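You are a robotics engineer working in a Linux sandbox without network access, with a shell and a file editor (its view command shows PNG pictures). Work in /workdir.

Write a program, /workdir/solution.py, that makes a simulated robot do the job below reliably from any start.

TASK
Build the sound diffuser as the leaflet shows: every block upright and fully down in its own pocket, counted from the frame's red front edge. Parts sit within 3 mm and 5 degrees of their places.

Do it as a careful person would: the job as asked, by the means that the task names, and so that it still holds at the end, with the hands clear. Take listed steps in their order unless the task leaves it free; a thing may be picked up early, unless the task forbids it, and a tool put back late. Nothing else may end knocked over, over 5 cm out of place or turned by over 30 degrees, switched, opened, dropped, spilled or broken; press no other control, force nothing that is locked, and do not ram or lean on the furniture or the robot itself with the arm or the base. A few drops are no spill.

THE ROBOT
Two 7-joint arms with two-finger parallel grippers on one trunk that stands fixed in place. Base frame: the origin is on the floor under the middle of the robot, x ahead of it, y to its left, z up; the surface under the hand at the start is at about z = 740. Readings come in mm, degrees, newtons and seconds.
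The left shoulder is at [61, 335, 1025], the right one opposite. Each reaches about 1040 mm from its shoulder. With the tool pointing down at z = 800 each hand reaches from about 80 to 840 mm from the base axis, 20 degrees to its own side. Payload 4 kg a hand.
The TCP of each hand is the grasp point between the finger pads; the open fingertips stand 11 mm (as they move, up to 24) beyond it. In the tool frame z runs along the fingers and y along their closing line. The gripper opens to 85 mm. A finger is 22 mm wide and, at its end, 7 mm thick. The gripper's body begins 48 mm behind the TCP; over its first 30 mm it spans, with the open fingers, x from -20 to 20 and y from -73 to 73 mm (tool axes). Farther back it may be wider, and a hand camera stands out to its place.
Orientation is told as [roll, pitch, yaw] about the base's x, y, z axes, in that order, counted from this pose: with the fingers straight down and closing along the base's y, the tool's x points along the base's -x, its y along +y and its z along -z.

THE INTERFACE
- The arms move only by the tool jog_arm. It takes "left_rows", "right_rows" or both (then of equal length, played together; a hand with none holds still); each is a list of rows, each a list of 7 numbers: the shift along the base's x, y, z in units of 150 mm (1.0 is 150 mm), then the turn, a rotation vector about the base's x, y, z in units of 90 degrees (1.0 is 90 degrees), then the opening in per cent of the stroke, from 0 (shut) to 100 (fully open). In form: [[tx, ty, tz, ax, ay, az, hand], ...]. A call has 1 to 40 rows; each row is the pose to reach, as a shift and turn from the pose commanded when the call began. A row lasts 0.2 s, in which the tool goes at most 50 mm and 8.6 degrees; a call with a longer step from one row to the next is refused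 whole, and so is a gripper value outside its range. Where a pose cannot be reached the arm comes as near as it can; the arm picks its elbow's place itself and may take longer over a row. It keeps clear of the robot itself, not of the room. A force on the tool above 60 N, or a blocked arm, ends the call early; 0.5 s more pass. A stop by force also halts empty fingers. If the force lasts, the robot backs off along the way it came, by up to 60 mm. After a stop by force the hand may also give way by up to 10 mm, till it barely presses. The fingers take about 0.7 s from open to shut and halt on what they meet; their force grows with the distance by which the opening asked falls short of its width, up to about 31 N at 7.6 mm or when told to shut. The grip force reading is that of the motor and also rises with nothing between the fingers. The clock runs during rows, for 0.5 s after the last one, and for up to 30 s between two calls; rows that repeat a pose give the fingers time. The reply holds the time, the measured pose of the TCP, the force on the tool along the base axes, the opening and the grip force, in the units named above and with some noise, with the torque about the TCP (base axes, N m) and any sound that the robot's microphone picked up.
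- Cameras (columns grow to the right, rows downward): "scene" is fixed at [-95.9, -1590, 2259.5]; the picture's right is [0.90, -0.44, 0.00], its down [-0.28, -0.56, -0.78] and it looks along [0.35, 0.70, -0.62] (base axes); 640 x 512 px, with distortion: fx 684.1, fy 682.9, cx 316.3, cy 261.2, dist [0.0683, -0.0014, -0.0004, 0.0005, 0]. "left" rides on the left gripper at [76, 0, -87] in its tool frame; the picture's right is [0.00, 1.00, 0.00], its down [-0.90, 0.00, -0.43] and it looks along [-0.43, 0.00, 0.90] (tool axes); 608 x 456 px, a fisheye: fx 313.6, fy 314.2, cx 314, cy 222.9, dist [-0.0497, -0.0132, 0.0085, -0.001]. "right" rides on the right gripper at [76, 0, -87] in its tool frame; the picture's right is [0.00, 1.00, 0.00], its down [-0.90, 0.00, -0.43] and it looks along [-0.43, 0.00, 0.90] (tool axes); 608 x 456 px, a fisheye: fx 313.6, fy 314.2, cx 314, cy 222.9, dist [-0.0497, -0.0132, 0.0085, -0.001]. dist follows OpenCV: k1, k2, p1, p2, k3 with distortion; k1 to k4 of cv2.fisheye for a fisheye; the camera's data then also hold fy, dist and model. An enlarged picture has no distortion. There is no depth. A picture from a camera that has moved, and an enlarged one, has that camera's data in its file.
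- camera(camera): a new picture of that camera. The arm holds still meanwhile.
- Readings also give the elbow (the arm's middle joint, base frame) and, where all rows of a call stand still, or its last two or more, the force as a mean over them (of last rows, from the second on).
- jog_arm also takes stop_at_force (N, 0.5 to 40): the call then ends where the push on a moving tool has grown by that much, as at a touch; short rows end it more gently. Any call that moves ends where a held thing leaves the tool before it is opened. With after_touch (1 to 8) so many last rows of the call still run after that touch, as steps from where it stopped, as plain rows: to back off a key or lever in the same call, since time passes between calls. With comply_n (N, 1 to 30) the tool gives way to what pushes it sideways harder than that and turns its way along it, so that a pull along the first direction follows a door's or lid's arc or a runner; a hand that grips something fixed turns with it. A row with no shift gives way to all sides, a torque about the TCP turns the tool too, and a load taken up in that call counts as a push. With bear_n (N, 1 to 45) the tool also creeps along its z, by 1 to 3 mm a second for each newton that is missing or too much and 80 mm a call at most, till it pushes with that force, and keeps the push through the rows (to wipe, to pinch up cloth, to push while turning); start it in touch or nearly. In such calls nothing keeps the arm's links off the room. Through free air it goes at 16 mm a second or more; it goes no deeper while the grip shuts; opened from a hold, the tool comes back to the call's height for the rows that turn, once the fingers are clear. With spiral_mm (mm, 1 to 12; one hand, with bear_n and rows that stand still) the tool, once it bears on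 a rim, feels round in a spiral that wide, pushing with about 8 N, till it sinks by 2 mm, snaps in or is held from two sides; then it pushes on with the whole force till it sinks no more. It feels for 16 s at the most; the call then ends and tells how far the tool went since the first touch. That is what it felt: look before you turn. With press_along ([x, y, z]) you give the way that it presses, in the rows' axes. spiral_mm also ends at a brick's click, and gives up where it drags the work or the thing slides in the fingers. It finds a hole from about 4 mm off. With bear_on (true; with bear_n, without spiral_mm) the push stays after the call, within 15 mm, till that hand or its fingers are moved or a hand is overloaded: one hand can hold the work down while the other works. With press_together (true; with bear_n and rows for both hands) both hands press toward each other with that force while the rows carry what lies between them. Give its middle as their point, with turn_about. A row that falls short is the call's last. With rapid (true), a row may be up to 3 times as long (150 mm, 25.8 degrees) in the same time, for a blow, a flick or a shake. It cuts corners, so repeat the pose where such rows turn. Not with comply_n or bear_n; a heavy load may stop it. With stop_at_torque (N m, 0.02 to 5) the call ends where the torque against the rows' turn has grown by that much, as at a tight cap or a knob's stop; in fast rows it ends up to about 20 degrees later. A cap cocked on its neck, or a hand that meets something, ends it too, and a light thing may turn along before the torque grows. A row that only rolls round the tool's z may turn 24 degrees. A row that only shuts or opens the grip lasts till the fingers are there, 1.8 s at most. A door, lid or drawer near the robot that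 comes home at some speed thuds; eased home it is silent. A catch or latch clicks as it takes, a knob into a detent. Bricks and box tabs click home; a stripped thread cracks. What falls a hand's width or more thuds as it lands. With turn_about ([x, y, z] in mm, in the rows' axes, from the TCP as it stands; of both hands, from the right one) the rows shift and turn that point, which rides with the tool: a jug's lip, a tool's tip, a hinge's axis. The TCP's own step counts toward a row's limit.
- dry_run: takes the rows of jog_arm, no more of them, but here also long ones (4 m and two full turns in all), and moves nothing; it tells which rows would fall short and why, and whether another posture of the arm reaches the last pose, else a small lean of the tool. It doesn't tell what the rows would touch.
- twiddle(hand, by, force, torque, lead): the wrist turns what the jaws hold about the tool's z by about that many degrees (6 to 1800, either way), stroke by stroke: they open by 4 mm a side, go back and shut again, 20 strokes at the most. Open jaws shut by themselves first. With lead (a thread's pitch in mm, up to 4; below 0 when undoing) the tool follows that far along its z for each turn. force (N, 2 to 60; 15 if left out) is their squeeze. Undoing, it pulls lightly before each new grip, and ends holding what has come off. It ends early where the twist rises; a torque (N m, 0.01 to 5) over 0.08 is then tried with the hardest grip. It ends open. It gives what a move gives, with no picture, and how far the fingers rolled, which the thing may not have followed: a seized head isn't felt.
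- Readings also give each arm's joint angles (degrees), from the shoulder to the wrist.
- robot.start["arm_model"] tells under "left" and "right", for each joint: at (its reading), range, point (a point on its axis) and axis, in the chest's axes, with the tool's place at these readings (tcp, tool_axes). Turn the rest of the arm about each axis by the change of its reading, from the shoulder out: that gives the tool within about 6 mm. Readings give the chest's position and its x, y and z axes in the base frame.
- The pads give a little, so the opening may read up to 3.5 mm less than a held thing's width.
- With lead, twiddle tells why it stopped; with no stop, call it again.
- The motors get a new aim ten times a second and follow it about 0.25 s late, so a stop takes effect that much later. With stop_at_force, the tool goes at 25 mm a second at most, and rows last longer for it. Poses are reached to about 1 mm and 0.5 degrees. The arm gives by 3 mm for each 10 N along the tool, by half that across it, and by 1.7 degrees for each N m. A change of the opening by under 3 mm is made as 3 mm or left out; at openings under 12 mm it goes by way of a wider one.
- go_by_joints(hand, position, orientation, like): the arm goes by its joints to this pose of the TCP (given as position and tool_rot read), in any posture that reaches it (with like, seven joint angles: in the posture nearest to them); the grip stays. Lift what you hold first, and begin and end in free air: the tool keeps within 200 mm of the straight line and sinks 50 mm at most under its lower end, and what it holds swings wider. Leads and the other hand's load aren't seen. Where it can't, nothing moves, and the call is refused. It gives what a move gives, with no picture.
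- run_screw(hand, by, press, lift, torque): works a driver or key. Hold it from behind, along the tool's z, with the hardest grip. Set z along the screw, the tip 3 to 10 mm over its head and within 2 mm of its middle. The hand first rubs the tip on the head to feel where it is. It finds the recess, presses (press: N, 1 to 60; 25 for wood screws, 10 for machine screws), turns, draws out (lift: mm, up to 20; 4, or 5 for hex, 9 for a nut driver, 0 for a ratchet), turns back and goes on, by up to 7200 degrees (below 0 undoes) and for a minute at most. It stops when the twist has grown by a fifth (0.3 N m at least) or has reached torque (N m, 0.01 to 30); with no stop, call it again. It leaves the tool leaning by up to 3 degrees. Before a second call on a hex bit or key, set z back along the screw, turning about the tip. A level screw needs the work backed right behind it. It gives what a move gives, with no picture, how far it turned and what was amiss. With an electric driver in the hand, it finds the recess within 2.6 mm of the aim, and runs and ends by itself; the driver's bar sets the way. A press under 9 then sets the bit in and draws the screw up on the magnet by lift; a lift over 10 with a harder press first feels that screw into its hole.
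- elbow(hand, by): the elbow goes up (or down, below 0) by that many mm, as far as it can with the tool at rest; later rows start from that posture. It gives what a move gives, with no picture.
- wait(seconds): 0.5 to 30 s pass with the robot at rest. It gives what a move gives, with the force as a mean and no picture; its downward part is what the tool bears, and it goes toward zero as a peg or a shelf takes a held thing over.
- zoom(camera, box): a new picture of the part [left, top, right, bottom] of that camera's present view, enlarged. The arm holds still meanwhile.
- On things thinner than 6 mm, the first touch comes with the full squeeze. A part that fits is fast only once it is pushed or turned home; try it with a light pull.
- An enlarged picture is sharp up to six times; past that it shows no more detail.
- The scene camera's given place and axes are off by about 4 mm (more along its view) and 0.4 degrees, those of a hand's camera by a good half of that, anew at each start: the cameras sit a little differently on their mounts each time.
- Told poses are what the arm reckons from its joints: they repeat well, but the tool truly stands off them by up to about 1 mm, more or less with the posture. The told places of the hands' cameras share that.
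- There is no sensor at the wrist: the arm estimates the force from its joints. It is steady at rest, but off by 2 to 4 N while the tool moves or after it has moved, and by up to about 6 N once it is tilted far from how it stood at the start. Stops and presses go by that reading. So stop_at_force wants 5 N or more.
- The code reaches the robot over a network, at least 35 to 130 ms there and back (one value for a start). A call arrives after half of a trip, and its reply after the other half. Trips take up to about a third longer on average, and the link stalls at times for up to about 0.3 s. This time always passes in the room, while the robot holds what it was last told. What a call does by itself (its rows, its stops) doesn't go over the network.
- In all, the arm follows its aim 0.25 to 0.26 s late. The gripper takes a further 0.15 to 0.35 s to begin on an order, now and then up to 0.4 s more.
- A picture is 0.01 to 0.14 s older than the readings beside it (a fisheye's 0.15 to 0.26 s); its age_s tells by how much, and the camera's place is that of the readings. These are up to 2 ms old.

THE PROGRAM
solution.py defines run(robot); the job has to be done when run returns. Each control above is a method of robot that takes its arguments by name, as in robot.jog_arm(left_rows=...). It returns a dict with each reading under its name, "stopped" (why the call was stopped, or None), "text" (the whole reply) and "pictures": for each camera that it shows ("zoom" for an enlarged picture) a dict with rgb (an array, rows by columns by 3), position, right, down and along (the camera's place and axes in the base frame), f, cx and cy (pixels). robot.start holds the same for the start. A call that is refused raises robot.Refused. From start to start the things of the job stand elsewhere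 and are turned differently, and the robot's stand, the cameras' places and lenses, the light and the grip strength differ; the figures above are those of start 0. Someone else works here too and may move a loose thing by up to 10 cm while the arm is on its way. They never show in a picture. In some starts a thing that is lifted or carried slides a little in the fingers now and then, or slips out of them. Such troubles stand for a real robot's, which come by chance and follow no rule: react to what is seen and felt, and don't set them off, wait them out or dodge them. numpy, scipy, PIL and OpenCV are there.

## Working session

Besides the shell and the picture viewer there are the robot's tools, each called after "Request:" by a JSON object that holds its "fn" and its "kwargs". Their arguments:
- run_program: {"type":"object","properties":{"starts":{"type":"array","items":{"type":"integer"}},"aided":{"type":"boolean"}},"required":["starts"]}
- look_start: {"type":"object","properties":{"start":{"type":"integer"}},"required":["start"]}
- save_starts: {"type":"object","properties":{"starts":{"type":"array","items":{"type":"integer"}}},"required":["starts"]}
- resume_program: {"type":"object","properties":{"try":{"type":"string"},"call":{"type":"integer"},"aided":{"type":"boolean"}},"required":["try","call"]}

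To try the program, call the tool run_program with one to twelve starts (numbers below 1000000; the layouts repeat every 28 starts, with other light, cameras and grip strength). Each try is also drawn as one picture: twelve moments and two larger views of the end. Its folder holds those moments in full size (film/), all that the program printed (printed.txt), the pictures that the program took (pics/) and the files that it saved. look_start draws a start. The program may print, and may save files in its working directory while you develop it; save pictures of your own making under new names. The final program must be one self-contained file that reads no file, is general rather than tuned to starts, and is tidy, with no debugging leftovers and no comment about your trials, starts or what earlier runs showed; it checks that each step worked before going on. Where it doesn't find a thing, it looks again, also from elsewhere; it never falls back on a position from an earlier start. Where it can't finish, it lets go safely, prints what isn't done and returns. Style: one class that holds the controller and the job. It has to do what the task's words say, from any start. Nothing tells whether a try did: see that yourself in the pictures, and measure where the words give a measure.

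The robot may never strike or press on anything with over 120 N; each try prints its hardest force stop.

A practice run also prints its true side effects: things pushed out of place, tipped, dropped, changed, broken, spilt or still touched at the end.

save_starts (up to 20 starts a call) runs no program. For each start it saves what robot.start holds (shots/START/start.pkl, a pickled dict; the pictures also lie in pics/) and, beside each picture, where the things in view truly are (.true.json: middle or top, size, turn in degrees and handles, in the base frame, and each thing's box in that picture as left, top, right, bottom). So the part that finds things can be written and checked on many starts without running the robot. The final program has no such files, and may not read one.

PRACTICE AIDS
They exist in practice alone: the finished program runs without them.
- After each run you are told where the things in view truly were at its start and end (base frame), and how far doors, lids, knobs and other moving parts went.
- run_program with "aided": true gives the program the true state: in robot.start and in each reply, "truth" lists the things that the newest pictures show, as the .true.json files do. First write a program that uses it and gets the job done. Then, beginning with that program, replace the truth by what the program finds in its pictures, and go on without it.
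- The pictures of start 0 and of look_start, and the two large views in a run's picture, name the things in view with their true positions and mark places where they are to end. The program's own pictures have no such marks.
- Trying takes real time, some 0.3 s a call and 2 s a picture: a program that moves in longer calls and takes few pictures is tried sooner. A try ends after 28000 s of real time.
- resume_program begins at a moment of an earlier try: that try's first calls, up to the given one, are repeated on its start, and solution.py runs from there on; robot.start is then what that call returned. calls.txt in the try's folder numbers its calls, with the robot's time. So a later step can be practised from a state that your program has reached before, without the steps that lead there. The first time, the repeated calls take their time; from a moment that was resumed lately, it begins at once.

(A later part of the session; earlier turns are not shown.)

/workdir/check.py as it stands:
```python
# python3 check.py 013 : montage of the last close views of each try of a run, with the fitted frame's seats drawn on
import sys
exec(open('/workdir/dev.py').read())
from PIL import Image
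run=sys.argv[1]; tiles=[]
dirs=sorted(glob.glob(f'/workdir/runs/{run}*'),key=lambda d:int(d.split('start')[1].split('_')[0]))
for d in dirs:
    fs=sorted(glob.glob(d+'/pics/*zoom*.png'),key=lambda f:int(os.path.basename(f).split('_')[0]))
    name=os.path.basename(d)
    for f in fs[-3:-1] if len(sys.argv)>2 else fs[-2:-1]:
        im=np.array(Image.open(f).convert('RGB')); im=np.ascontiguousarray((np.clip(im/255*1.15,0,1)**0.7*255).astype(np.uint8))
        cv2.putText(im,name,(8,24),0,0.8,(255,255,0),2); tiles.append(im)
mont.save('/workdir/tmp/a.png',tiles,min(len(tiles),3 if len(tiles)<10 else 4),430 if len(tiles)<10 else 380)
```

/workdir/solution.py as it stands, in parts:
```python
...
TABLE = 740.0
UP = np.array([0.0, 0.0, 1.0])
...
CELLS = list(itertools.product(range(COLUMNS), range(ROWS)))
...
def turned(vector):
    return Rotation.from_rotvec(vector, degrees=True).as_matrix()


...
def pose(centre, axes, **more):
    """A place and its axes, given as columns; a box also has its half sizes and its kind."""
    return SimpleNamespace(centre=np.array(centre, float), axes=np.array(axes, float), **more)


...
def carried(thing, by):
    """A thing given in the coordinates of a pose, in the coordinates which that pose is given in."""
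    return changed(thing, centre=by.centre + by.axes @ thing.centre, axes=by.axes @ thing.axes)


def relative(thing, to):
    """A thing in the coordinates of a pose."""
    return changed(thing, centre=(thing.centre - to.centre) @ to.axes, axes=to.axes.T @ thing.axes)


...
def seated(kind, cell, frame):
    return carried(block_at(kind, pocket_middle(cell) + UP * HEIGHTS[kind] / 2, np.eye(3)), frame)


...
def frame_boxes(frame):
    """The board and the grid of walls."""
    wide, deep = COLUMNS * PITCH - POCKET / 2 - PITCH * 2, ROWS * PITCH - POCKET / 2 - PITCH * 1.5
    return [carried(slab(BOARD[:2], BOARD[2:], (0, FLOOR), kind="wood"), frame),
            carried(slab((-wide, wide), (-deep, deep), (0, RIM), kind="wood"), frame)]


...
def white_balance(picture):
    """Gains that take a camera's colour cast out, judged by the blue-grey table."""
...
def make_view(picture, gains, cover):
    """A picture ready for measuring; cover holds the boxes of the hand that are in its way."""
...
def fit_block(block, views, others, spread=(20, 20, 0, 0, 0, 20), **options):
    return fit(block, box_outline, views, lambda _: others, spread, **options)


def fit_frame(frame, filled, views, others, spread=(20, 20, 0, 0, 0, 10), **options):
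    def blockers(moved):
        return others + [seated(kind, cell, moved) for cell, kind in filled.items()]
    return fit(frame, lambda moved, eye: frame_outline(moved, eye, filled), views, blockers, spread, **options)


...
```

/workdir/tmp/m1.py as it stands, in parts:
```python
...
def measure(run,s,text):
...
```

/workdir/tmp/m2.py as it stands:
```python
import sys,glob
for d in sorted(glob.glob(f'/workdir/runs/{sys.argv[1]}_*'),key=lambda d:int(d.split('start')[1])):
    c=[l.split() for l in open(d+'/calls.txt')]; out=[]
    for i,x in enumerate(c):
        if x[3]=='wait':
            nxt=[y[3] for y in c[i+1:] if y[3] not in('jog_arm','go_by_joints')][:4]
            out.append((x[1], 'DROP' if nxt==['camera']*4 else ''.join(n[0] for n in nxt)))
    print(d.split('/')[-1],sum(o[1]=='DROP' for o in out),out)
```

Request:
{"fn": "run_program", "kwargs": {"starts": [11216,11229,14060,16890,19721,22552,25381,28211,31044,33873,36703,39535], "aided": false}}

```text
start 11216: the program ran to its end; ended at 790 s after 533 calls; force stops 0; side effects: none; picture: runs/026_start11216/film.png
truly, at the start (base frame, mm): diffuser frame middle [699.0, -164.0, 755.0], turned -96.0 degrees; cream diffuser block middle [590.0, 92.0, 757.0], turned -72.0 degrees; cream diffuser block middle [495.0, -525.0, 757.0], turned 83.0 degrees; cream diffuser block middle [467.0, 157.0, 757.0], turned -112.0 degrees; cream diffuser block middle [570.0, -398.0, 757.0], turned -98.0 degrees; orange diffuser block middle [643.0, -513.0, 768.0], turned -97.0 degrees; orange diffuser block middle [512.0, -315.0, 768.0], turned -101.0 degrees; cream diffuser block middle [574.0, 212.0, 757.0], turned -123.0 degrees; orange diffuser block middle [510.0, 24.0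, 768.0], turned -88.0 degrees; orange diffuser block middle [698.0, -340.0, 768.0], turned -69.0 degrees; teal diffuser block middle [703.0, 116.0, 779.0], turned -79.0 degrees; teal diffuser block middle [678.0, 43.0, 779.0], turned -98.0 degrees; orange diffuser block middle [634.0, -339.0, 768.0], turned -89.0 degrees; teal diffuser block middle [662.0, 225.0, 779.0], turned -90.0 degrees; teal diffuser block middle [644.0, -586.0, 779.0], turned -68.0 degrees; teal diffuser block middle [730.0, -462.0, 779.0], turned 77.0 degrees
truly, at the end (base frame, mm): diffuser frame middle [699.0, -164.0, 755.0], turned -96.0 degrees; cream diffuser block middle [673.0, -253.0, 775.0], turned -96.0 degrees; cream diffuser block middle [632.0, -203.0, 775.0], turned 84.0 degrees; cream diffuser block middle [734.0, -121.0, 775.0], turned 174.0 degrees; cream diffuser block middle [693.0, -71.0, 775.0], turned 174.0 degrees; orange diffuser block middle [784.0, -81.0, 786.0], turned -96.0 degrees; orange diffuser block middle [764.0, -263.0, 786.0], turned -96.0 degrees; cream diffuser block middle [774.0, -172.0, 775.0], turned 174.0 degrees; orange diffuser block middle [642.0, -111.0, 786.0], turned -96.0 degrees; orange diffuser block middle [683.0, -162.0, 786.0], turned -96.0 degrees; teal diffuser block middle [627.0, -248.0, 797.0], turned -97.0 degrees; teal diffuser block middle [770.0, -217.0, 797.0], turned -96.0 degrees; orange diffuser block middle [724.0, -213.0, 786.0], turned -96.0 degrees; teal diffuser block middle [739.0, -76.0, 797.0], turned -96.0 degrees; teal diffuser block middle [687.0, -117.0, 797.0], turned -96.0 degrees; teal diffuser block middle [637.0, -156.0, 797.0], turned 84.0 degrees
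All blocks are seated.

start 11229: the program ran to its end; ended at 760 s after 523 calls; force stops 0; side effects: none; picture: runs/026_start11229/film.png
truly, at the start (base frame, mm): diffuser frame middle [725.0, -142.0, 755.0], turned 167.0 degrees; cream diffuser block middle [566.0, 114.0, 757.0], turned -127.0 degrees; cream diffuser block middle [515.0, -582.0, 757.0], turned 78.0 degrees; cream diffuser block middle [488.0, 235.0, 757.0], turned -167.0 degrees; cream diffuser block middle [618.0, -429.0, 757.0], turned -84.0 degrees; orange diffuser block middle [533.0, -430.0, 768.0], turned -70.0 degrees; orange diffuser block middle [489.0, -248.0, 768.0], turned -119.0 degrees; cream diffuser block middle [457.0, 53.0, 757.0], turned -114.0 degrees; orange diffuser block middle [506.0, -11.0, 768.0], turned -86.0 degrees; orange diffuser block middle [608.0, -326.0, 768.0], turned -94.0 degrees; teal diffuser block middle [717.0, 109.0, 779.0], turned -91.0 degrees; teal diffuser block middle [657.0, 36.0, 779.0], turned -95.0 degrees; orange diffuser block middle [691.0, -353.0, 768.0], turned -75.0 degrees; teal diffuser block middle [673.0, 179.0, 779.0], turned -96.0 degrees; teal diffuser block middle [733.0, -564.0, 779.0], turned -93.0 degrees; teal diffuser block middle [748.0, -455.0, 779.0], turned -128.0 degrees
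truly, at the end (base frame, mm): diffuser frame middle [725.0, -142.0, 755.0], turned 167.0 degrees; cream diffuser block middle [818.0, -147.0, 775.0], turned 168.0 degrees; cream diffuser block middle [763.0, -182.0, 775.0], turned 77.0 degrees; cream diffuser block middle [693.0, -72.0, 775.0], turned 168.0 degrees; cream diffuser block middle [708.0, -217.0, 775.0], turned -102.0 degrees; orange diffuser block middle [674.0, -161.0, 786.0], turned -102.0 degrees; orange diffuser block middle [619.0, -196.0, 786.0], turned -103.0 degrees; cream diffuser block middle [639.0, -107.0, 775.0], turned -102.0 degrees; orange diffuser block middle [729.0, -127.0, 786.0], turned -102.0 degrees; orange diffuser block middle [783.0, -92.0, 786.0], turned -103.0 degrees; teal diffuser block middle [648.0, -62.0, 797.0], turned -102.0 degrees; teal diffuser block middle [773.0, -136.0, 797.0], turned -102.0 degrees; orange diffuser block middle [798.0, -236.0, 786.0], turned -103.0 degrees; teal diffuser block middle [738.0, -82.0, 797.0], turned -103.0 degrees; teal diffuser block middle [808.0, -191.0, 797.0], turned -103.0 degrees; teal diffuser block middle [663.0, -207.0, 797.0], turned -102.0 degrees
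All blocks are seated.

start 14060: the program ran to its end; ended at 791 s after 534 calls; force stops 0; side effects: none; picture: runs/026_start14060/film.png
truly, at the start (base frame, mm): diffuser frame middle [647.0, 47.0, 755.0], turned -97.0 degrees; cream diffuser block middle [540.0, 291.0, 757.0], turned -97.0 degrees; cream diffuser block middle [576.0, -378.0, 757.0], turned -90.0 degrees; cream diffuser block middle [618.0, 476.0, 757.0], turned -146.0 degrees; cream diffuser block middle [460.0, -142.0, 757.0], turned -61.0 degrees; orange diffuser block middle [496.0, -283.0, 768.0], turned -69.0 degrees; orange diffuser block middle [530.0, -134.0, 768.0], turned -62.0 degrees; cream diffuser block middle [454.0, 327.0, 757.0], turned -77.0 degrees; orange diffuser block middle [506.0, 231.0, 768.0], turned -85.0 degrees; orange diffuser block middle [665.0, -148.0, 768.0], turned -86.0 degrees; teal diffuser block middle [663.0, 311.0, 779.0], turned -104.0 degrees; teal diffuser block middle [625.0, 222.0, 779.0], turned -76.0 degrees; orange diffuser block middle [609.0, -218.0, 768.0], turned -88.0 degrees; teal diffuser block middle [625.0, 399.0, 779.0], turned -86.0 degrees; teal diffuser block middle [677.0, -371.0, 779.0], turned -113.0 degrees; teal diffuser block middle [621.0, -299.0, 779.0], turned -67.0 degrees
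truly, at the end (base frame, mm): diffuser frame middle [647.0, 47.0, 755.0], turned -97.0 degrees; cream diffuser block middle [641.0, 141.0, 775.0], turned 84.0 degrees; cream diffuser block middle [620.0, -42.0, 775.0], turned -97.0 degrees; cream diffuser block middle [682.0, 89.0, 775.0], turned -96.0 degrees; cream diffuser block middle [722.0, 39.0, 775.0], turned -7.0 degrees; orange diffuser block middle [732.0, 130.0, 786.0], turned -7.0 degrees; orange diffuser block middle [590.0, 101.0, 786.0], turned -7.0 degrees; cream diffuser block middle [579.0, 9.0, 775.0], turned -97.0 degrees; orange diffuser block middle [631.0, 49.0, 786.0], turned -97.0 degrees; orange diffuser block middle [711.0, -53.0, 786.0], turned -97.0 degrees; teal diffuser block middle [716.0, -7.0, 797.0], turned -97.0 degrees; teal diffuser block middle [687.0, 135.0, 797.0], turned -97.0 degrees; orange diffuser block middle [672.0, -2.0, 786.0], turned -97.0 degrees; teal diffuser block middle [636.0, 94.0, 797.0], turned -97.0 degrees; teal diffuser block middle [574.0, -37.0, 797.0], turned -97.0 degrees; teal diffuser block middle [585.0, 54.0, 797.0], turned -97.0 degrees
All blocks are seated.

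start 16890: the program ran to its end; ended at 1058 s after 695 calls; force stops 0; side effects: none; picture: runs/026_start16890/film.png
truly, at the start (base frame, mm): diffuser frame middle [699.0, -107.0, 755.0], turned -77.0 degrees; cream diffuser block middle [551.0, 134.0, 757.0], turned -111.0 degrees; cream diffuser block middle [532.0, -537.0, 757.0], turned -88.0 degrees; cream diffuser block middle [503.0, 237.0, 757.0], turned -147.0 degrees; cream diffuser block middle [569.0, -332.0, 757.0], turned -100.0 degrees; orange diffuser block middle [478.0, -430.0, 768.0], turned -115.0 degrees; orange diffuser block middle [506.0, -230.0, 768.0], turned -91.0 degrees; cream diffuser block middle [584.0, 285.0, 757.0], turned -108.0 degrees; orange diffuser block middle [498.0, -36.0, 768.0], turned -105.0 degrees; orange diffuser block middle [688.0, -294.0, 768.0], turned -86.0 degrees; teal diffuser block middle [752.0, 186.0, 779.0], turned -74.0 degrees; teal diffuser block middle [659.0, 107.0, 779.0], turned -93.0 degrees; orange diffuser block middle [663.0, -406.0, 768.0], turned -169.0 degrees; teal diffuser block middle [684.0, 211.0, 779.0], turned -98.0 degrees; teal diffuser block middle [665.0, -501.0, 779.0], turned -118.0 degrees; teal diffuser block middle [751.0, -465.0, 779.0], turned -58.0 degrees
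truly, at the end (base frame, mm): diffuser frame middle [699.0, -107.0, 755.0], turned -77.0 degrees; cream diffuser block middle [718.0, -55.0, 775.0], turned -167.0 degrees; cream diffuser block middle [705.0, -200.0, 775.0], turned -77.0 degrees; cream diffuser block middle [773.0, -89.0, 775.0], turned -167.0 degrees; cream diffuser block middle [650.0, -165.0, 775.0], turned -77.0 degrees; orange diffuser block middle [740.0, -144.0, 786.0], turned -77.0 degrees; orange diffuser block middle [684.0, -111.0, 786.0], turned -77.0 degrees; cream diffuser block middle [663.0, -22.0, 775.0], turned -77.0 degrees; orange diffuser block middle [628.0, -76.0, 786.0], turned -167.0 degrees; orange diffuser block middle [752.0, 0.0, 786.0], turned -77.0 degrees; teal diffuser block middle [708.0, -11.0, 797.0], turned -77.0 degrees; teal diffuser block middle [784.0, -134.0, 797.0], turned -77.0 degrees; orange diffuser block middle [794.0, -179.0, 786.0], turned -167.0 degrees; teal diffuser block middle [639.0, -122.0, 797.0], turned -167.0 degrees; teal diffuser block middle [673.0, -66.0, 797.0], turned -77.0 degrees; teal diffuser block middle [660.0, -211.0, 797.0], turned -77.0 degrees
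All blocks are seated.

start 19721: the program ran to its end; ended at 754 s after 521 calls; force stops 0; side effects: none; picture: runs/026_start19721/film.png
truly, at the start (base frame, mm): diffuser frame middle [648.0, 43.0, 755.0], turned -89.0 degrees; cream diffuser block middle [504.0, 313.0, 757.0], turned -89.0 degrees; cream diffuser block middle [511.0, -360.0, 757.0], turned -93.0 degrees; cream diffuser block middle [600.0, 496.0, 757.0], turned 64.0 degrees; cream diffuser block middle [590.0, -231.0, 757.0], turned -77.0 degrees; orange diffuser block middle [521.0, -246.0, 768.0], turned 34.0 degrees; orange diffuser block middle [591.0, -127.0, 768.0], turned -101.0 degrees; cream diffuser block middle [552.0, 401.0, 757.0], turned -81.0 degrees; orange diffuser block middle [524.0, 231.0, 768.0], turned -96.0 degrees; orange diffuser block middle [691.0, -140.0, 768.0], turned -59.0 degrees; teal diffuser block middle [675.0, 319.0, 779.0], turned -92.0 degrees; teal diffuser block middle [656.0, 230.0, 779.0], turned -89.0 degrees; orange diffuser block middle [710.0, -244.0, 768.0], turned -101.0 degrees; teal diffuser block middle [680.0, 392.0, 779.0], turned -67.0 degrees; teal diffuser block middle [765.0, -389.0, 779.0], turned -56.0 degrees; teal diffuser block middle [693.0, -326.0, 779.0], turned -79.0 degrees
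truly, at the end (base frame, mm): diffuser frame middle [648.0, 43.0, 755.0], turned -89.0 degrees; cream diffuser block middle [677.0, 89.0, 775.0], turned -89.0 degrees; cream diffuser block middle [586.0, -4.0, 775.0], turned -90.0 degrees; cream diffuser block middle [630.0, 134.0, 775.0], turned 91.0 degrees; cream diffuser block middle [632.0, -49.0, 775.0], turned -90.0 degrees; orange diffuser block middle [723.0, 135.0, 786.0], turned 91.0 degrees; orange diffuser block middle [632.0, 42.0, 786.0], turned -89.0 degrees; cream diffuser block middle [724.0, 43.0, 775.0], turned -89.0 degrees; orange diffuser block middle [585.0, 87.0, 786.0], turned -89.0 degrees; orange diffuser block middle [725.0, -49.0, 786.0], turned -90.0 degrees; teal diffuser block middle [586.0, 42.0, 797.0], turned -89.0 degrees; teal diffuser block middle [631.0, 88.0, 797.0], turned -89.0 degrees; orange diffuser block middle [678.0, -3.0, 786.0], turned -90.0 degrees; teal diffuser block middle [676.0, 135.0, 797.0], turned -89.0 degrees; teal diffuser block middle [724.0, -3.0, 797.0], turned -89.0 degrees; teal diffuser block middle [587.0, -51.0, 797.0], turned -90.0 degrees
All blocks are seated.

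start 22552: the program ran to its end; ended at 1037 s after 647 calls; force stops 0; side effects: none; picture: runs/026_start22552/film.png
truly, at the start (base frame, mm): diffuser frame middle [687.0, -167.0, 755.0], turned -91.0 degrees; cream diffuser block middle [601.0, 45.0, 757.0], turned 5.0 degrees; cream diffuser block middle [704.0, -611.0, 757.0], turned -81.0 degrees; cream diffuser block middle [468.0, 117.0, 757.0], turned -68.0 degrees; cream diffuser block middle [580.0, -435.0, 757.0], turned -121.0 degrees; orange diffuser block middle [487.0, -489.0, 768.0], turned -62.0 degrees; orange diffuser block middle [536.0, -255.0, 768.0], turned -117.0 degrees; cream diffuser block middle [569.0, 169.0, 757.0], turned -138.0 degrees; orange diffuser block middle [499.0, -30.0, 768.0], turned -77.0 degrees; orange diffuser block middle [643.0, -328.0, 768.0], turned 86.0 degrees; teal diffuser block middle [667.0, 119.0, 779.0], turned -99.0 degrees; teal diffuser block middle [662.0, -5.0, 779.0], turned -95.0 degrees; orange diffuser block middle [711.0, -437.0, 768.0], turned -86.0 degrees; teal diffuser block middle [657.0, 185.0, 779.0], turned -98.0 degrees; teal diffuser block middle [792.0, -520.0, 779.0], turned -116.0 degrees; teal diffuser block middle [708.0, -513.0, 779.0], turned 120.0 degrees
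truly, at the end (base frame, mm): diffuser frame middle [687.0, -167.0, 755.0], turned -90.0 degrees; cream diffuser block middle [670.0, -259.0, 775.0], turned 0.0 degrees; cream diffuser block middle [763.0, -167.0, 775.0], turned -90.0 degrees; cream diffuser block middle [672.0, -74.0, 775.0], turned 0.0 degrees; cream diffuser block middle [625.0, -212.0, 775.0], turned -91.0 degrees; orange diffuser block middle [626.0, -120.0, 786.0], turned -1.0 degrees; orange diffuser block middle [762.0, -259.0, 786.0], turned -91.0 degrees; cream diffuser block middle [717.0, -121.0, 775.0], turned 180.0 degrees; orange diffuser block middle [671.0, -167.0, 786.0], turned -90.0 degrees; orange diffuser block middle [764.0, -75.0, 786.0], turned 89.0 degrees; teal diffuser block middle [671.0, -121.0, 797.0], turned -91.0 degrees; teal diffuser block middle [625.0, -259.0, 797.0], turned -90.0 degrees; orange diffuser block middle [717.0, -213.0, 786.0], turned -90.0 degrees; teal diffuser block middle [718.0, -75.0, 797.0], turned -91.0 degrees; teal diffuser block middle [763.0, -213.0, 797.0], turned 180.0 degrees; teal diffuser block middle [625.0, -167.0, 797.0], turned 90.0 degrees
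All blocks are seated.

start 25381: the program ran to its end; ended at 770 s after 517 calls; force stops 0; side effects: none; picture: runs/026_start25381/film.png
truly, at the start (base frame, mm): diffuser frame middle [587.0, -65.0, 755.0], turned -84.0 degrees; cream diffuser block middle [418.0, 192.0, 757.0], turned -119.0 degrees; cream diffuser block middle [406.0, -368.0, 757.0], turned -87.0 degrees; cream diffuser block middle [412.0, 370.0, 757.0], turned 112.0 degrees; cream diffuser block middle [483.0, -325.0, 757.0], turned -86.0 degrees; orange diffuser block middle [367.0, -265.0, 768.0], turned -77.0 degrees; orange diffuser block middle [421.0, -155.0, 768.0], turned -87.0 degrees; cream diffuser block middle [480.0, 309.0, 757.0], turned 6.0 degrees; orange diffuser block middle [480.0, 135.0, 768.0], turned -91.0 degrees; orange diffuser block middle [559.0, -251.0, 768.0], turned -94.0 degrees; teal diffuser block middle [425.0, 71.0, 779.0], turned 110.0 degrees; teal diffuser block middle [565.0, 136.0, 779.0], turned -95.0 degrees; orange diffuser block middle [569.0, -313.0, 768.0], turned -85.0 degrees; teal diffuser block middle [636.0, 279.0, 779.0], turned -86.0 degrees; teal diffuser block middle [573.0, -456.0, 779.0], turned -114.0 degrees; teal diffuser block middle [619.0, -377.0, 779.0], turned -71.0 degrees
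truly, at the end (base frame, mm): diffuser frame middle [587.0, -65.0, 755.0], turned -84.0 degrees; cream diffuser block middle [529.0, -118.0, 775.0], turned -174.0 degrees; cream diffuser block middle [662.0, -58.0, 775.0], turned 6.0 degrees; cream diffuser block middle [561.0, 24.0, 775.0], turned -174.0 degrees; cream diffuser block middle [580.0, -158.0, 775.0], turned -84.0 degrees; orange diffuser block middle [652.0, 34.0, 786.0], turned 6.0 degrees; orange diffuser block middle [571.0, -66.0, 786.0], turned -84.0 degrees; cream diffuser block middle [612.0, -16.0, 775.0], turned 6.0 degrees; orange diffuser block middle [520.0, -26.0, 786.0], turned -84.0 degrees; orange diffuser block middle [672.0, -149.0, 786.0], turned -84.0 degrees; teal diffuser block middle [535.0, -162.0, 797.0], turned 96.0 degrees; teal diffuser block middle [607.0, 30.0, 797.0], turned -84.0 degrees; orange diffuser block middle [622.0, -107.0, 786.0], turned -84.0 degrees; teal diffuser block middle [566.0, -21.0, 797.0], turned -84.0 degrees; teal diffuser block middle [525.0, -72.0, 797.0], turned -84.0 degrees; teal diffuser block middle [667.0, -103.0, 797.0], turned -84.0 degrees
All blocks are seated.

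start 28211: the program ran to its end; ended at 749 s after 508 calls; force stops 0; side effects: none; picture: runs/026_start28211/film.png
truly, at the start (base frame, mm): diffuser frame middle [564.0, -61.0, 755.0], turned -98.0 degrees; cream diffuser block middle [371.0, 169.0, 757.0], turned -106.0 degrees; cream diffuser block middle [471.0, -388.0, 757.0], turned -71.0 degrees; cream diffuser block middle [562.0, 315.0, 757.0], turned -56.0 degrees; cream diffuser block middle [387.0, -305.0, 757.0], turned -80.0 degrees; orange diffuser block middle [404.0, -392.0, 768.0], turned -85.0 degrees; orange diffuser block middle [438.0, -240.0, 768.0], turned -108.0 degrees; cream diffuser block middle [386.0, 271.0, 757.0], turned -60.0 degrees; orange diffuser block middle [464.0, 134.0, 768.0], turned -83.0 degrees; orange diffuser block middle [557.0, -240.0, 768.0], turned -148.0 degrees; teal diffuser block middle [577.0, 222.0, 779.0], turned -85.0 degrees; teal diffuser block middle [558.0, 127.0, 779.0], turned 136.0 degrees; orange diffuser block middle [564.0, -313.0, 768.0], turned -111.0 degrees; teal diffuser block middle [653.0, 236.0, 779.0], turned -12.0 degrees; teal diffuser block middle [614.0, -478.0, 779.0], turned -117.0 degrees; teal diffuser block middle [595.0, -392.0, 779.0], turned -71.0 degrees
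truly, at the end (base frame, mm): diffuser frame middle [564.0, -61.0, 755.0], turned -98.0 degrees; cream diffuser block middle [640.0, -71.0, 775.0], turned 172.0 degrees; cream diffuser block middle [497.0, -98.0, 775.0], turned -98.0 degrees; cream diffuser block middle [600.0, -19.0, 775.0], turned -8.0 degrees; cream diffuser block middle [561.0, 32.0, 775.0], turned -9.0 degrees; orange diffuser block middle [652.0, 20.0, 786.0], turned -8.0 degrees; orange diffuser block middle [509.0, -6.0, 786.0], turned -98.0 degrees; cream diffuser block middle [536.0, -150.0, 775.0], turned -98.0 degrees; orange diffuser block middle [548.0, -59.0, 786.0], turned -98.0 degrees; orange diffuser block middle [627.0, -162.0, 786.0], turned 172.0 degrees; teal diffuser block middle [606.0, 26.0, 797.0], turned -98.0 degrees; teal diffuser block middle [554.0, -13.0, 797.0], turned 172.0 degrees; orange diffuser block middle [587.0, -111.0, 786.0], turned -98.0 degrees; teal diffuser block middle [503.0, -53.0, 797.0], turned -8.0 degrees; teal diffuser block middle [490.0, -143.0, 797.0], turned -98.0 degrees; teal diffuser block middle [633.0, -117.0, 797.0], turned -98.0 degrees
All blocks are seated.

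start 31044: the program ran to its end; ended at 727 s after 501 calls; force stops 0; side effects: none; picture: runs/026_start31044/film.png
truly, at the start (base frame, mm): diffuser frame middle [633.0, 45.0, 755.0], turned -90.0 degrees; cream diffuser block middle [458.0, 238.0, 757.0], turned -103.0 degrees; cream diffuser block middle [486.0, -391.0, 757.0], turned -70.0 degrees; cream diffuser block middle [575.0, 497.0, 757.0], turned 85.0 degrees; cream diffuser block middle [433.0, -140.0, 757.0], turned -75.0 degrees; orange diffuser block middle [441.0, -244.0, 768.0], turned -73.0 degrees; orange diffuser block middle [464.0, -37.0, 768.0], turned 74.0 degrees; cream diffuser block middle [562.0, 380.0, 757.0], turned -122.0 degrees; orange diffuser block middle [545.0, 224.0, 768.0], turned -116.0 degrees; orange diffuser block middle [617.0, -133.0, 768.0], turned 165.0 degrees; teal diffuser block middle [600.0, 310.0, 779.0], turned -73.0 degrees; teal diffuser block middle [636.0, 216.0, 779.0], turned -138.0 degrees; orange diffuser block middle [637.0, -224.0, 768.0], turned -87.0 degrees; teal diffuser block middle [678.0, 364.0, 779.0], turned -110.0 degrees; teal diffuser block middle [675.0, -388.0, 779.0], turned -78.0 degrees; teal diffuser block middle [610.0, -313.0, 779.0], turned 178.0 degrees
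truly, at the end (base frame, mm): diffuser frame middle [633.0, 45.0, 755.0], turned -90.0 degrees; cream diffuser block middle [617.0, 137.0, 775.0], turned -90.0 degrees; cream diffuser block middle [617.0, -46.0, 775.0], turned -90.0 degrees; cream diffuser block middle [663.0, 91.0, 775.0], turned 90.0 degrees; cream diffuser block middle [571.0, -1.0, 775.0], turned -90.0 degrees; orange diffuser block middle [570.0, 90.0, 786.0], turned 0.0 degrees; orange diffuser block middle [617.0, 44.0, 786.0], turned 90.0 degrees; cream diffuser block middle [709.0, 45.0, 775.0], turned -90.0 degrees; orange diffuser block middle [709.0, 137.0, 786.0], turned -90.0 degrees; orange diffuser block middle [663.0, -2.0, 786.0], turned -180.0 degrees; teal diffuser block middle [617.0, 90.0, 797.0], turned -90.0 degrees; teal diffuser block middle [709.0, -1.0, 797.0], turned 180.0 degrees; orange diffuser block middle [709.0, -47.0, 786.0], turned -90.0 degrees; teal diffuser block middle [663.0, 137.0, 797.0], turned -90.0 degrees; teal diffuser block middle [570.0, -47.0, 797.0], turned -90.0 degrees; teal diffuser block middle [571.0, 44.0, 797.0], turned 180.0 degrees
All blocks are seated.

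start 33873: the program ran to its end; ended at 823 s after 549 calls; force stops 0; side effects: none; picture: runs/026_start33873/film.png
truly, at the start (base frame, mm): diffuser frame middle [610.0, -110.0, 755.0], turned -90.0 degrees; cream diffuser block middle [385.0, 142.0, 757.0], turned -102.0 degrees; cream diffuser block middle [608.0, -412.0, 757.0], turned -85.0 degrees; cream diffuser block middle [399.0, 286.0, 757.0], turned -82.0 degrees; cream diffuser block middle [483.0, -359.0, 757.0], turned -109.0 degrees; orange diffuser block middle [431.0, -444.0, 768.0], turned -87.0 degrees; orange diffuser block middle [505.0, -283.0, 768.0], turned -88.0 degrees; cream diffuser block middle [491.0, 157.0, 757.0], turned -173.0 degrees; orange diffuser block middle [394.0, 55.0, 768.0], turned -86.0 degrees; orange diffuser block middle [457.0, -200.0, 768.0], turned -115.0 degrees; teal diffuser block middle [647.0, 166.0, 779.0], turned -111.0 degrees; teal diffuser block middle [599.0, 50.0, 779.0], turned -92.0 degrees; orange diffuser block middle [582.0, -282.0, 768.0], turned -98.0 degrees; teal diffuser block middle [572.0, 156.0, 779.0], turned -52.0 degrees; teal diffuser block middle [660.0, -478.0, 779.0], turned -75.0 degrees; teal diffuser block middle [584.0, -476.0, 779.0], turned -111.0 degrees
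truly, at the end (base frame, mm): diffuser frame middle [610.0, -110.0, 755.0], turned -90.0 degrees; cream diffuser block middle [593.0, -202.0, 775.0], turned 180.0 degrees; cream diffuser block middle [548.0, -155.0, 775.0], turned 0.0 degrees; cream diffuser block middle [686.0, -110.0, 775.0], turned 180.0 degrees; cream diffuser block middle [641.0, -64.0, 775.0], turned -90.0 degrees; orange diffuser block middle [548.0, -63.0, 786.0], turned -90.0 degrees; orange diffuser block middle [595.0, -110.0, 786.0], turned -90.0 degrees; cream diffuser block middle [594.0, -18.0, 775.0], turned 90.0 degrees; orange diffuser block middle [686.0, -203.0, 786.0], turned -90.0 degrees; orange diffuser block middle [687.0, -19.0, 786.0], turned -90.0 degrees; teal diffuser block middle [641.0, -18.0, 797.0], turned -90.0 degrees; teal diffuser block middle [594.0, -64.0, 797.0], turned -90.0 degrees; orange diffuser block middle [640.0, -156.0, 786.0], turned -90.0 degrees; teal diffuser block middle [548.0, -109.0, 797.0], turned -90.0 degrees; teal diffuser block middle [686.0, -157.0, 797.0], turned -90.0 degrees; teal diffuser block middle [547.0, -202.0, 797.0], turned -91.0 degrees
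All blocks are seated.

start 36703: the program ran to its end; ended at 798 s after 547 calls; force stops 0; side effects: none; picture: runs/026_start36703/film.png
truly, at the start (base frame, mm): diffuser frame middle [682.0, -159.0, 755.0], turned -97.0 degrees; cream diffuser block middle [543.0, 106.0, 757.0], turned -105.0 degrees; cream diffuser block middle [466.0, -559.0, 757.0], turned -67.0 degrees; cream diffuser block middle [466.0, 274.0, 757.0], turned -111.0 degrees; cream diffuser block middle [624.0, -423.0, 757.0], turned -108.0 degrees; orange diffuser block middle [455.0, -472.0, 768.0], turned -80.0 degrees; orange diffuser block middle [423.0, -271.0, 768.0], turned -114.0 degrees; cream diffuser block middle [457.0, 165.0, 757.0], turned -120.0 degrees; orange diffuser block middle [437.0, -85.0, 768.0], turned -90.0 degrees; orange diffuser block middle [642.0, -342.0, 768.0], turned -106.0 degrees; teal diffuser block middle [630.0, 110.0, 779.0], turned -99.0 degrees; teal diffuser block middle [630.0, 24.0, 779.0], turned -79.0 degrees; orange diffuser block middle [508.0, -335.0, 768.0], turned -88.0 degrees; teal diffuser block middle [607.0, 173.0, 779.0], turned -93.0 degrees; teal diffuser block middle [656.0, -598.0, 779.0], turned 0.0 degrees; teal diffuser block middle [745.0, -514.0, 779.0], turned -128.0 degrees
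truly, at the end (base frame, mm): diffuser frame middle [682.0, -159.0, 755.0], turned -97.0 degrees; cream diffuser block middle [678.0, -66.0, 775.0], turned -97.0 degrees; cream diffuser block middle [718.0, -117.0, 775.0], turned -8.0 degrees; cream diffuser block middle [758.0, -168.0, 775.0], turned 172.0 degrees; cream diffuser block middle [614.0, -197.0, 775.0], turned -97.0 degrees; orange diffuser block middle [746.0, -260.0, 786.0], turned -97.0 degrees; orange diffuser block middle [627.0, -105.0, 786.0], turned -98.0 degrees; cream diffuser block middle [655.0, -248.0, 775.0], turned 172.0 degrees; orange diffuser block middle [666.0, -156.0, 786.0], turned -97.0 degrees; orange diffuser block middle [770.0, -77.0, 786.0], turned -97.0 degrees; teal diffuser block middle [752.0, -214.0, 797.0], turned 172.0 degrees; teal diffuser block middle [608.0, -242.0, 797.0], turned -97.0 degrees; orange diffuser block middle [706.0, -208.0, 786.0], turned -98.0 degrees; teal diffuser block middle [723.0, -71.0, 797.0], turned 173.0 degrees; teal diffuser block middle [671.0, -110.0, 797.0], turned -7.0 degrees; teal diffuser block middle [620.0, -150.0, 797.0], turned -97.0 degrees
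All blocks are seated.

start 39535: the program ran to its end; ended at 800 s after 529 calls; force stops 0; side effects: none; picture: runs/026_start39535/film.png
truly, at the start (base frame, mm): diffuser frame middle [718.0, -73.0, 755.0], turned -94.0 degrees; cream diffuser block middle [513.0, 205.0, 757.0], turned -66.0 degrees; cream diffuser block middle [603.0, -459.0, 757.0], turned -111.0 degrees; cream diffuser block middle [634.0, 349.0, 757.0], turned -65.0 degrees; cream diffuser block middle [621.0, -341.0, 757.0], turned -113.0 degrees; orange diffuser block middle [515.0, -286.0, 768.0], turned 38.0 degrees; orange diffuser block middle [500.0, -152.0, 768.0], turned -94.0 degrees; cream diffuser block middle [589.0, 224.0, 757.0], turned -103.0 degrees; orange diffuser block middle [562.0, 137.0, 768.0], turned -68.0 degrees; orange diffuser block middle [647.0, -250.0, 768.0], turned -93.0 degrees; teal diffuser block middle [677.0, 210.0, 779.0], turned -128.0 degrees; teal diffuser block middle [674.0, 108.0, 779.0], turned -74.0 degrees; orange diffuser block middle [691.0, -315.0, 768.0], turned -101.0 degrees; teal diffuser block middle [703.0, 302.0, 779.0], turned -89.0 degrees; teal diffuser block middle [779.0, -486.0, 779.0], turned -100.0 degrees; teal diffuser block middle [715.0, -384.0, 779.0], turned -119.0 degrees
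truly, at the end (base frame, mm): diffuser frame middle [718.0, -73.0, 755.0], turned -94.0 degrees; cream diffuser block middle [793.0, -78.0, 775.0], turned -94.0 degrees; cream diffuser block middle [695.0, -163.0, 775.0], turned -94.0 degrees; cream diffuser block middle [709.0, 20.0, 775.0], turned -94.0 degrees; cream diffuser block middle [653.0, -114.0, 775.0], turned -94.0 degrees; orange diffuser block middle [800.0, 12.0, 786.0], turned 86.0 degrees; orange diffuser block middle [787.0, -170.0, 786.0], turned -95.0 degrees; cream diffuser block middle [751.0, -30.0, 775.0], turned -94.0 degrees; orange diffuser block middle [702.0, -72.0, 786.0], turned -95.0 degrees; orange diffuser block middle [660.0, -22.0, 786.0], turned -95.0 degrees; teal diffuser block middle [705.0, -26.0, 797.0], turned -94.0 degrees; teal diffuser block middle [790.0, -124.0, 797.0], turned -94.0 degrees; orange diffuser block middle [745.0, -121.0, 786.0], turned -95.0 degrees; teal diffuser block middle [755.0, 16.0, 797.0], turned -94.0 degrees; teal diffuser block middle [649.0, -160.0, 797.0], turned -94.0 degrees; teal diffuser block middle [657.0, -68.0, 797.0], turned -94.0 degrees
All blocks are seated.
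```

```bash
cd /workdir; python3 check.py 026; python3 tmp/m2.py 026; cmp solution.py runs/026_start11216/solution.py && echo same file
cat > tmp/m6.py <<'E'
exec(open('/workdir/tmp/m1.py').read().split("if __name__")[0])
T={11216:"699 -164 -96|c 673 -253 -96|c 632 -203 84|c 734 -121 174|c 693 -71 174|o 784 -81 -96|o 764 -263 -96|c 774 -172 174|o 642 -111 -96|o 683 -162 -96|t 627 -248 -97|t 770 -217 -96|o 724 -213 -96|t 739 -76 -96|t 687 -117 -96|t 637 -156 84",
11229:"725 -142 167|c 818 -147 168|c 763 -182 77|c 693 -72 168|c 708 -217 -102|o 674 -161 -102|o 619 -196 -103|c 639 -107 -102|o 729 -127 -102|o 783 -92 -103|t 648 -62 -102|t 773 -136 -102|o 798 -236 -103|t 738 -82 -103|t 808 -191 -103|t 663 -207 -102",
14060:"647 47 -97|c 641 141 84|c 620 -42 -97|c 682 89 -96|c 722 39 -7|o 732 130 -7|o 590 101 -7|c 579 9 -97|o 631 49 -97|o 711 -53 -97|t 716 -7 -97|t 687 135 -97|o 672 -2 -97|t 636 94 -97|t 574 -37 -97|t 585 54 -97",
16890:"699 -107 -77|c 718 -55 -167|c 705 -200 -77|c 773 -89 -167|c 650 -165 -77|o 740 -144 -77|o 684 -111 -77|c 663 -22 -77|o 628 -76 -167|o 752 0 -77|t 708 -11 -77|t 784 -134 -77|o 794 -179 -167|t 639 -122 -167|t 673 -66 -77|t 660 -211 -77",
19721:"648 43 -89|c 677 89 -89|c 586 -4 -90|c 630 134 91|c 632 -49 -90|o 723 135 91|o 632 42 -89|c 724 43 -89|o 585 87 -89|o 725 -49 -90|t 586 42 -89|t 631 88 -89|o 678 -3 -90|t 676 135 -89|t 724 -3 -89|t 587 -51 -90",
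22552:"687 -167 -90|c 670 -259 0|c 763 -167 -90|c 672 -74 0|c 625 -212 -91|o 626 -120 -1|o 762 -259 -91|c 717 -121 180|o 671 -167 -90|o 764 -75 89|t 671 -121 -91|t 625 -259 -90|o 717 -213 -90|t 718 -75 -91|t 763 -213 180|t 625 -167 90",
25381:"587 -65 -84|c 529 -118 -174|c 662 -58 6|c 561 24 -174|c 580 -158 -84|o 652 34 6|o 571 -66 -84|c 612 -16 6|o 520 -26 -84|o 672 -149 -84|t 535 -162 96|t 607 30 -84|o 622 -107 -84|t 566 -21 -84|t 525 -72 -84|t 667 -103 -84",
28211:"564 -61 -98|c 640 -71 172|c 497 -98 -98|c 600 -19 -8|c 561 32 -9|o 652 20 -8|o 509 -6 -98|c 536 -150 -98|o 548 -59 -98|o 627 -162 172|t 606 26 -98|t 554 -13 172|o 587 -111 -98|t 503 -53 -8|t 490 -143 -98|t 633 -117 -98",
31044:"633 45 -90|c 617 137 -90|c 617 -46 -90|c 663 91 90|c 571 -1 -90|o 570 90 0|o 617 44 90|c 709 45 -90|o 709 137 -90|o 663 -2 -180|t 617 90 -90|t 709 -1 180|o 709 -47 -90|t 663 137 -90|t 570 -47 -90|t 571 44 180",
33873:"610 -110 -90|c 593 -202 180|c 548 -155 0|c 686 -110 180|c 641 -64 -90|o 548 -63 -90|o 595 -110 -90|c 594 -18 90|o 686 -203 -90|o 687 -19 -90|t 641 -18 -90|t 594 -64 -90|o 640 -156 -90|t 548 -109 -90|t 686 -157 -90|t 547 -202 -91",
36703:"682 -159 -97|c 678 -66 -97|c 718 -117 -8|c 758 -168 172|c 614 -197 -97|o 746 -260 -97|o 627 -105 -98|c 655 -248 172|o 666 -156 -97|o 770 -77 -97|t 752 -214 172|t 608 -242 -97|o 706 -208 -98|t 723 -71 173|t 671 -110 -7|t 620 -150 -97",
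39535:"718 -73 -94|c 793 -78 -94|c 695 -163 -94|c 709 20 -94|c 653 -114 -94|o 800 12 86|o 787 -170 -95|c 751 -30 -94|o 702 -72 -95|o 660 -22 -95|t 705 -26 -94|t 790 -124 -94|o 745 -121 -95|t 755 16 -94|t 649 -160 -94|t 657 -68 -94"}
for s,t in T.items(): measure('026',s,t)
E
python3 tmp/m6.py
```

```text
026_start11216 1 [('613.9', 'DROP')]
026_start11229 0 [('183.8', 'zzdd')]
026_start14060 1 [('175.1', 'DROP')]
026_start16890 3 [('235.9', 'DROP'), ('345.9', 'zwzw'), ('352.0', 'zwzz'), ('357.8', 'zzdd'), ('640.5', 'DROP'), ('677.2', 'DROP'), ('892.1', 'cdcd')]
026_start19721 0 []
026_start22552 3 [('649.1', 'DROP'), ('689.2', 'DROP'), ('776.2', 'cddc'), ('934.1', 'DROP')]
026_start25381 0 []
026_start28211 0 [('481.2', 'zzdd')]
026_start31044 0 []
026_start33873 0 [('215.2', 'zzdd'), ('253.4', 'zwzw'), ('259.5', 'zwzz'), ('265.5', 'zzdd')]
026_start36703 0 [('570.9', 'zwzw'), ('577.1', 'zwzz'), ('583.3', 'zzdd'), ('742.7', 'zzdd')]
026_start39535 0 []
same file
11216 truth: cells 15 max off 1.6 mm 1 deg | browns xy 1.4 top 0.8 ang 1.0 min support 0.70 | leaflet same [True, True] | waits 1
11229 truth: cells 15 max off 1.7 mm 1 deg | browns xy 2.1 top 0.9 ang 2.4 min support 0.73 | leaflet same [True, True] | waits 1
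14060 truth: cells 15 max off 1.9 mm 1 deg | browns xy 1.2 top 1.5 ang 2.0 min support 0.61 | leaflet same [True, True] | waits 1
16890 truth: cells 15 max off 1.8 mm 0 deg | browns xy 3.7 top 2.3 ang 3.8 min support 0.68 | leaflet same [True, True] | waits 7
19721 truth: cells 15 max off 1.6 mm 1 deg | browns xy 1.2 top 0.8 ang 1.3 min support 0.72 | leaflet same [True, True] | waits 0
22552 truth: cells 15 max off 1.4 mm 1 deg | browns xy 1.4 top 0.9 ang 1.4 min support 0.67 | leaflet same [True, True] | waits 4
25381 truth: cells 15 max off 1.4 mm 0 deg | browns xy 1.8 top 1.3 ang 1.3 min support 0.73 | leaflet same [True, True] | waits 0
28211 truth: cells 15 max off 0.9 mm 1 deg | browns xy 3.4 top 1.5 ang 3.5 min support 0.71 | leaflet same [True, True] | waits 1
31044 truth: cells 15 max off 1.4 mm 0 deg | browns xy 0.9 top 0.9 ang 2.1 min support 0.62 | leaflet same [True, True] | waits 0
33873 truth: cells 15 max off 1.4 mm 1 deg | browns xy 0.9 top 1.1 ang 1.3 min support 0.67 | leaflet same [True, True] | waits 4
36703 truth: cells 15 max off 1.6 mm 1 deg | browns xy 1.4 top 0.6 ang 1.5 min support 0.61 | leaflet same [True, True] | waits 4
39535 truth: cells 15 max off 1.5 mm 1 deg | browns xy 2.2 top 0.8 ang 2.6 min support 0.69 | leaflet same [True, True] | waits 0
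```

View /workdir/tmp/a.png

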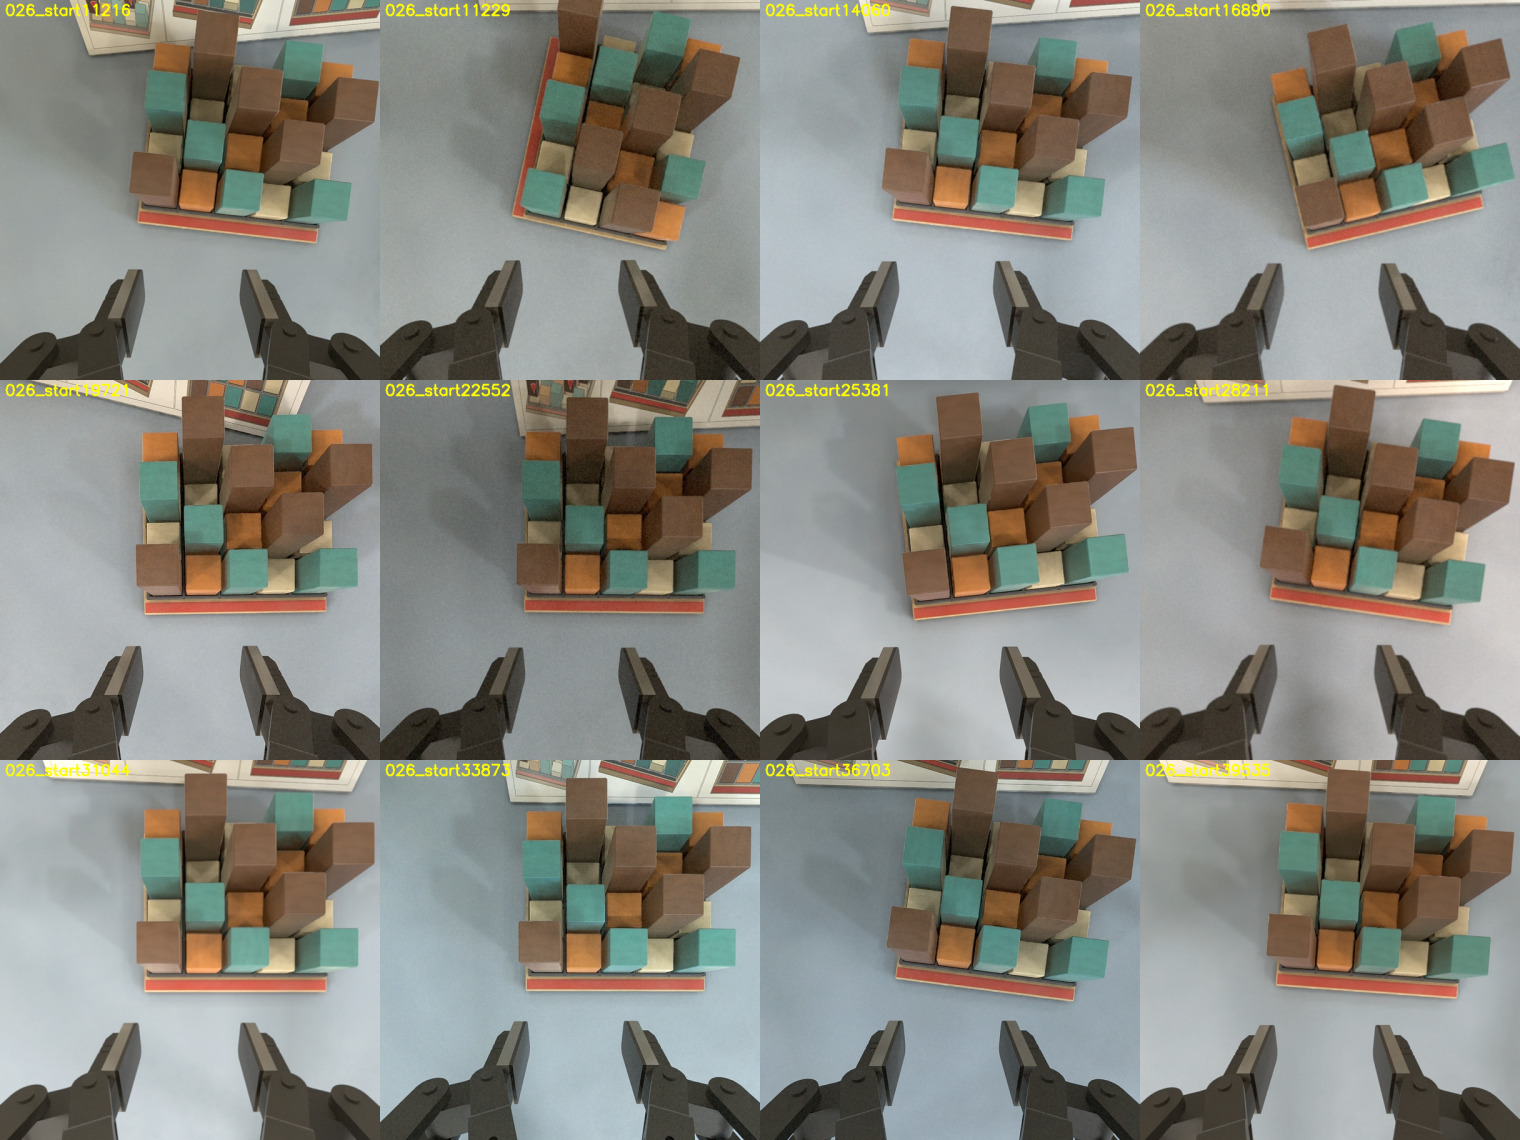

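```bash
cd /workdir && cat > tmp/m7.py <<'E'
exec(open('/workdir/tmp/m6.py').read().split("for s,t in")[0])
ctl=[];tops=[]
for s,text in T.items():
    x,y,a=map(float,text.split('|')[0].split()); ax=turned(UP*a); fr=pose(np.array([x,y,TABLE])+7*ax[:,1],ax)
    zs=sorted(glob.glob(f'/workdir/runs/026_start{s}/pics/*zoom.png'),key=lambda f:int(os.path.basename(f).split('_')[0])); views=[]
    for f in zs[-3:]:
        p=pic(f); v=make_view(p,white_balance(p),[]); g=fit_frame(fr,PLAN,[v],[],spread=(8,8,5,1,1,3),reaches=(8,5,3,1.5,1.5))
        v.camera=carried(relative(v.camera,g),fr); views.append(v)
    bl={c:seated(PLAN[c],c,fr) for c in CELLS}
    for c in CELLS:
        if PLAN[c] in('brown','teal'):
            b=fit_block(bl[c],views,[o for k,o in bl.items() if k!=c]+frame_boxes(fr),(5,)*6,reaches=(6,4,2,1.5))
            mid=np.linalg.norm((b.centre-bl[c].centre)[:2]); top=b.centre+b.half[2]*(b.axes[:,2]-UP)-bl[c].centre
            foot=np.linalg.norm((b.centre-b.half[2]*b.axes[:,2]-bl[c].centre)[:2])
            if PLAN[c]=='teal': ctl.append(mid)
            else:
                tops.append([np.hypot(*top[:2]),abs(top[2])])
                if mid>3: print(s,c,'middle %.1f top'%mid,top,'foot %.1f'%foot)
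print('teal control, middle: max %.1f, over 3 mm: %d of %d'%(max(ctl),sum(np.array(ctl)>3),len(ctl)),'| brown tops max xy, z',np.max(tops,0))
E
python3 tmp/m7.py; grep -n -i -E "dbg|debug|truth|open\(|pickle|start [0-9]" solution.py; grep -c "^class " solution.py
```

```text
16890 (3, 1) middle 3.7 top [0.71 0.98 1.18] foot 6.8
28211 (3, 1) middle 3.4 top [ 0.89 -0.01 -0.52] foot 6.2
teal control, middle: max 2.1, over 3 mm: 0 of 60 | brown tops max xy, z [1.83 2.28]
1
```

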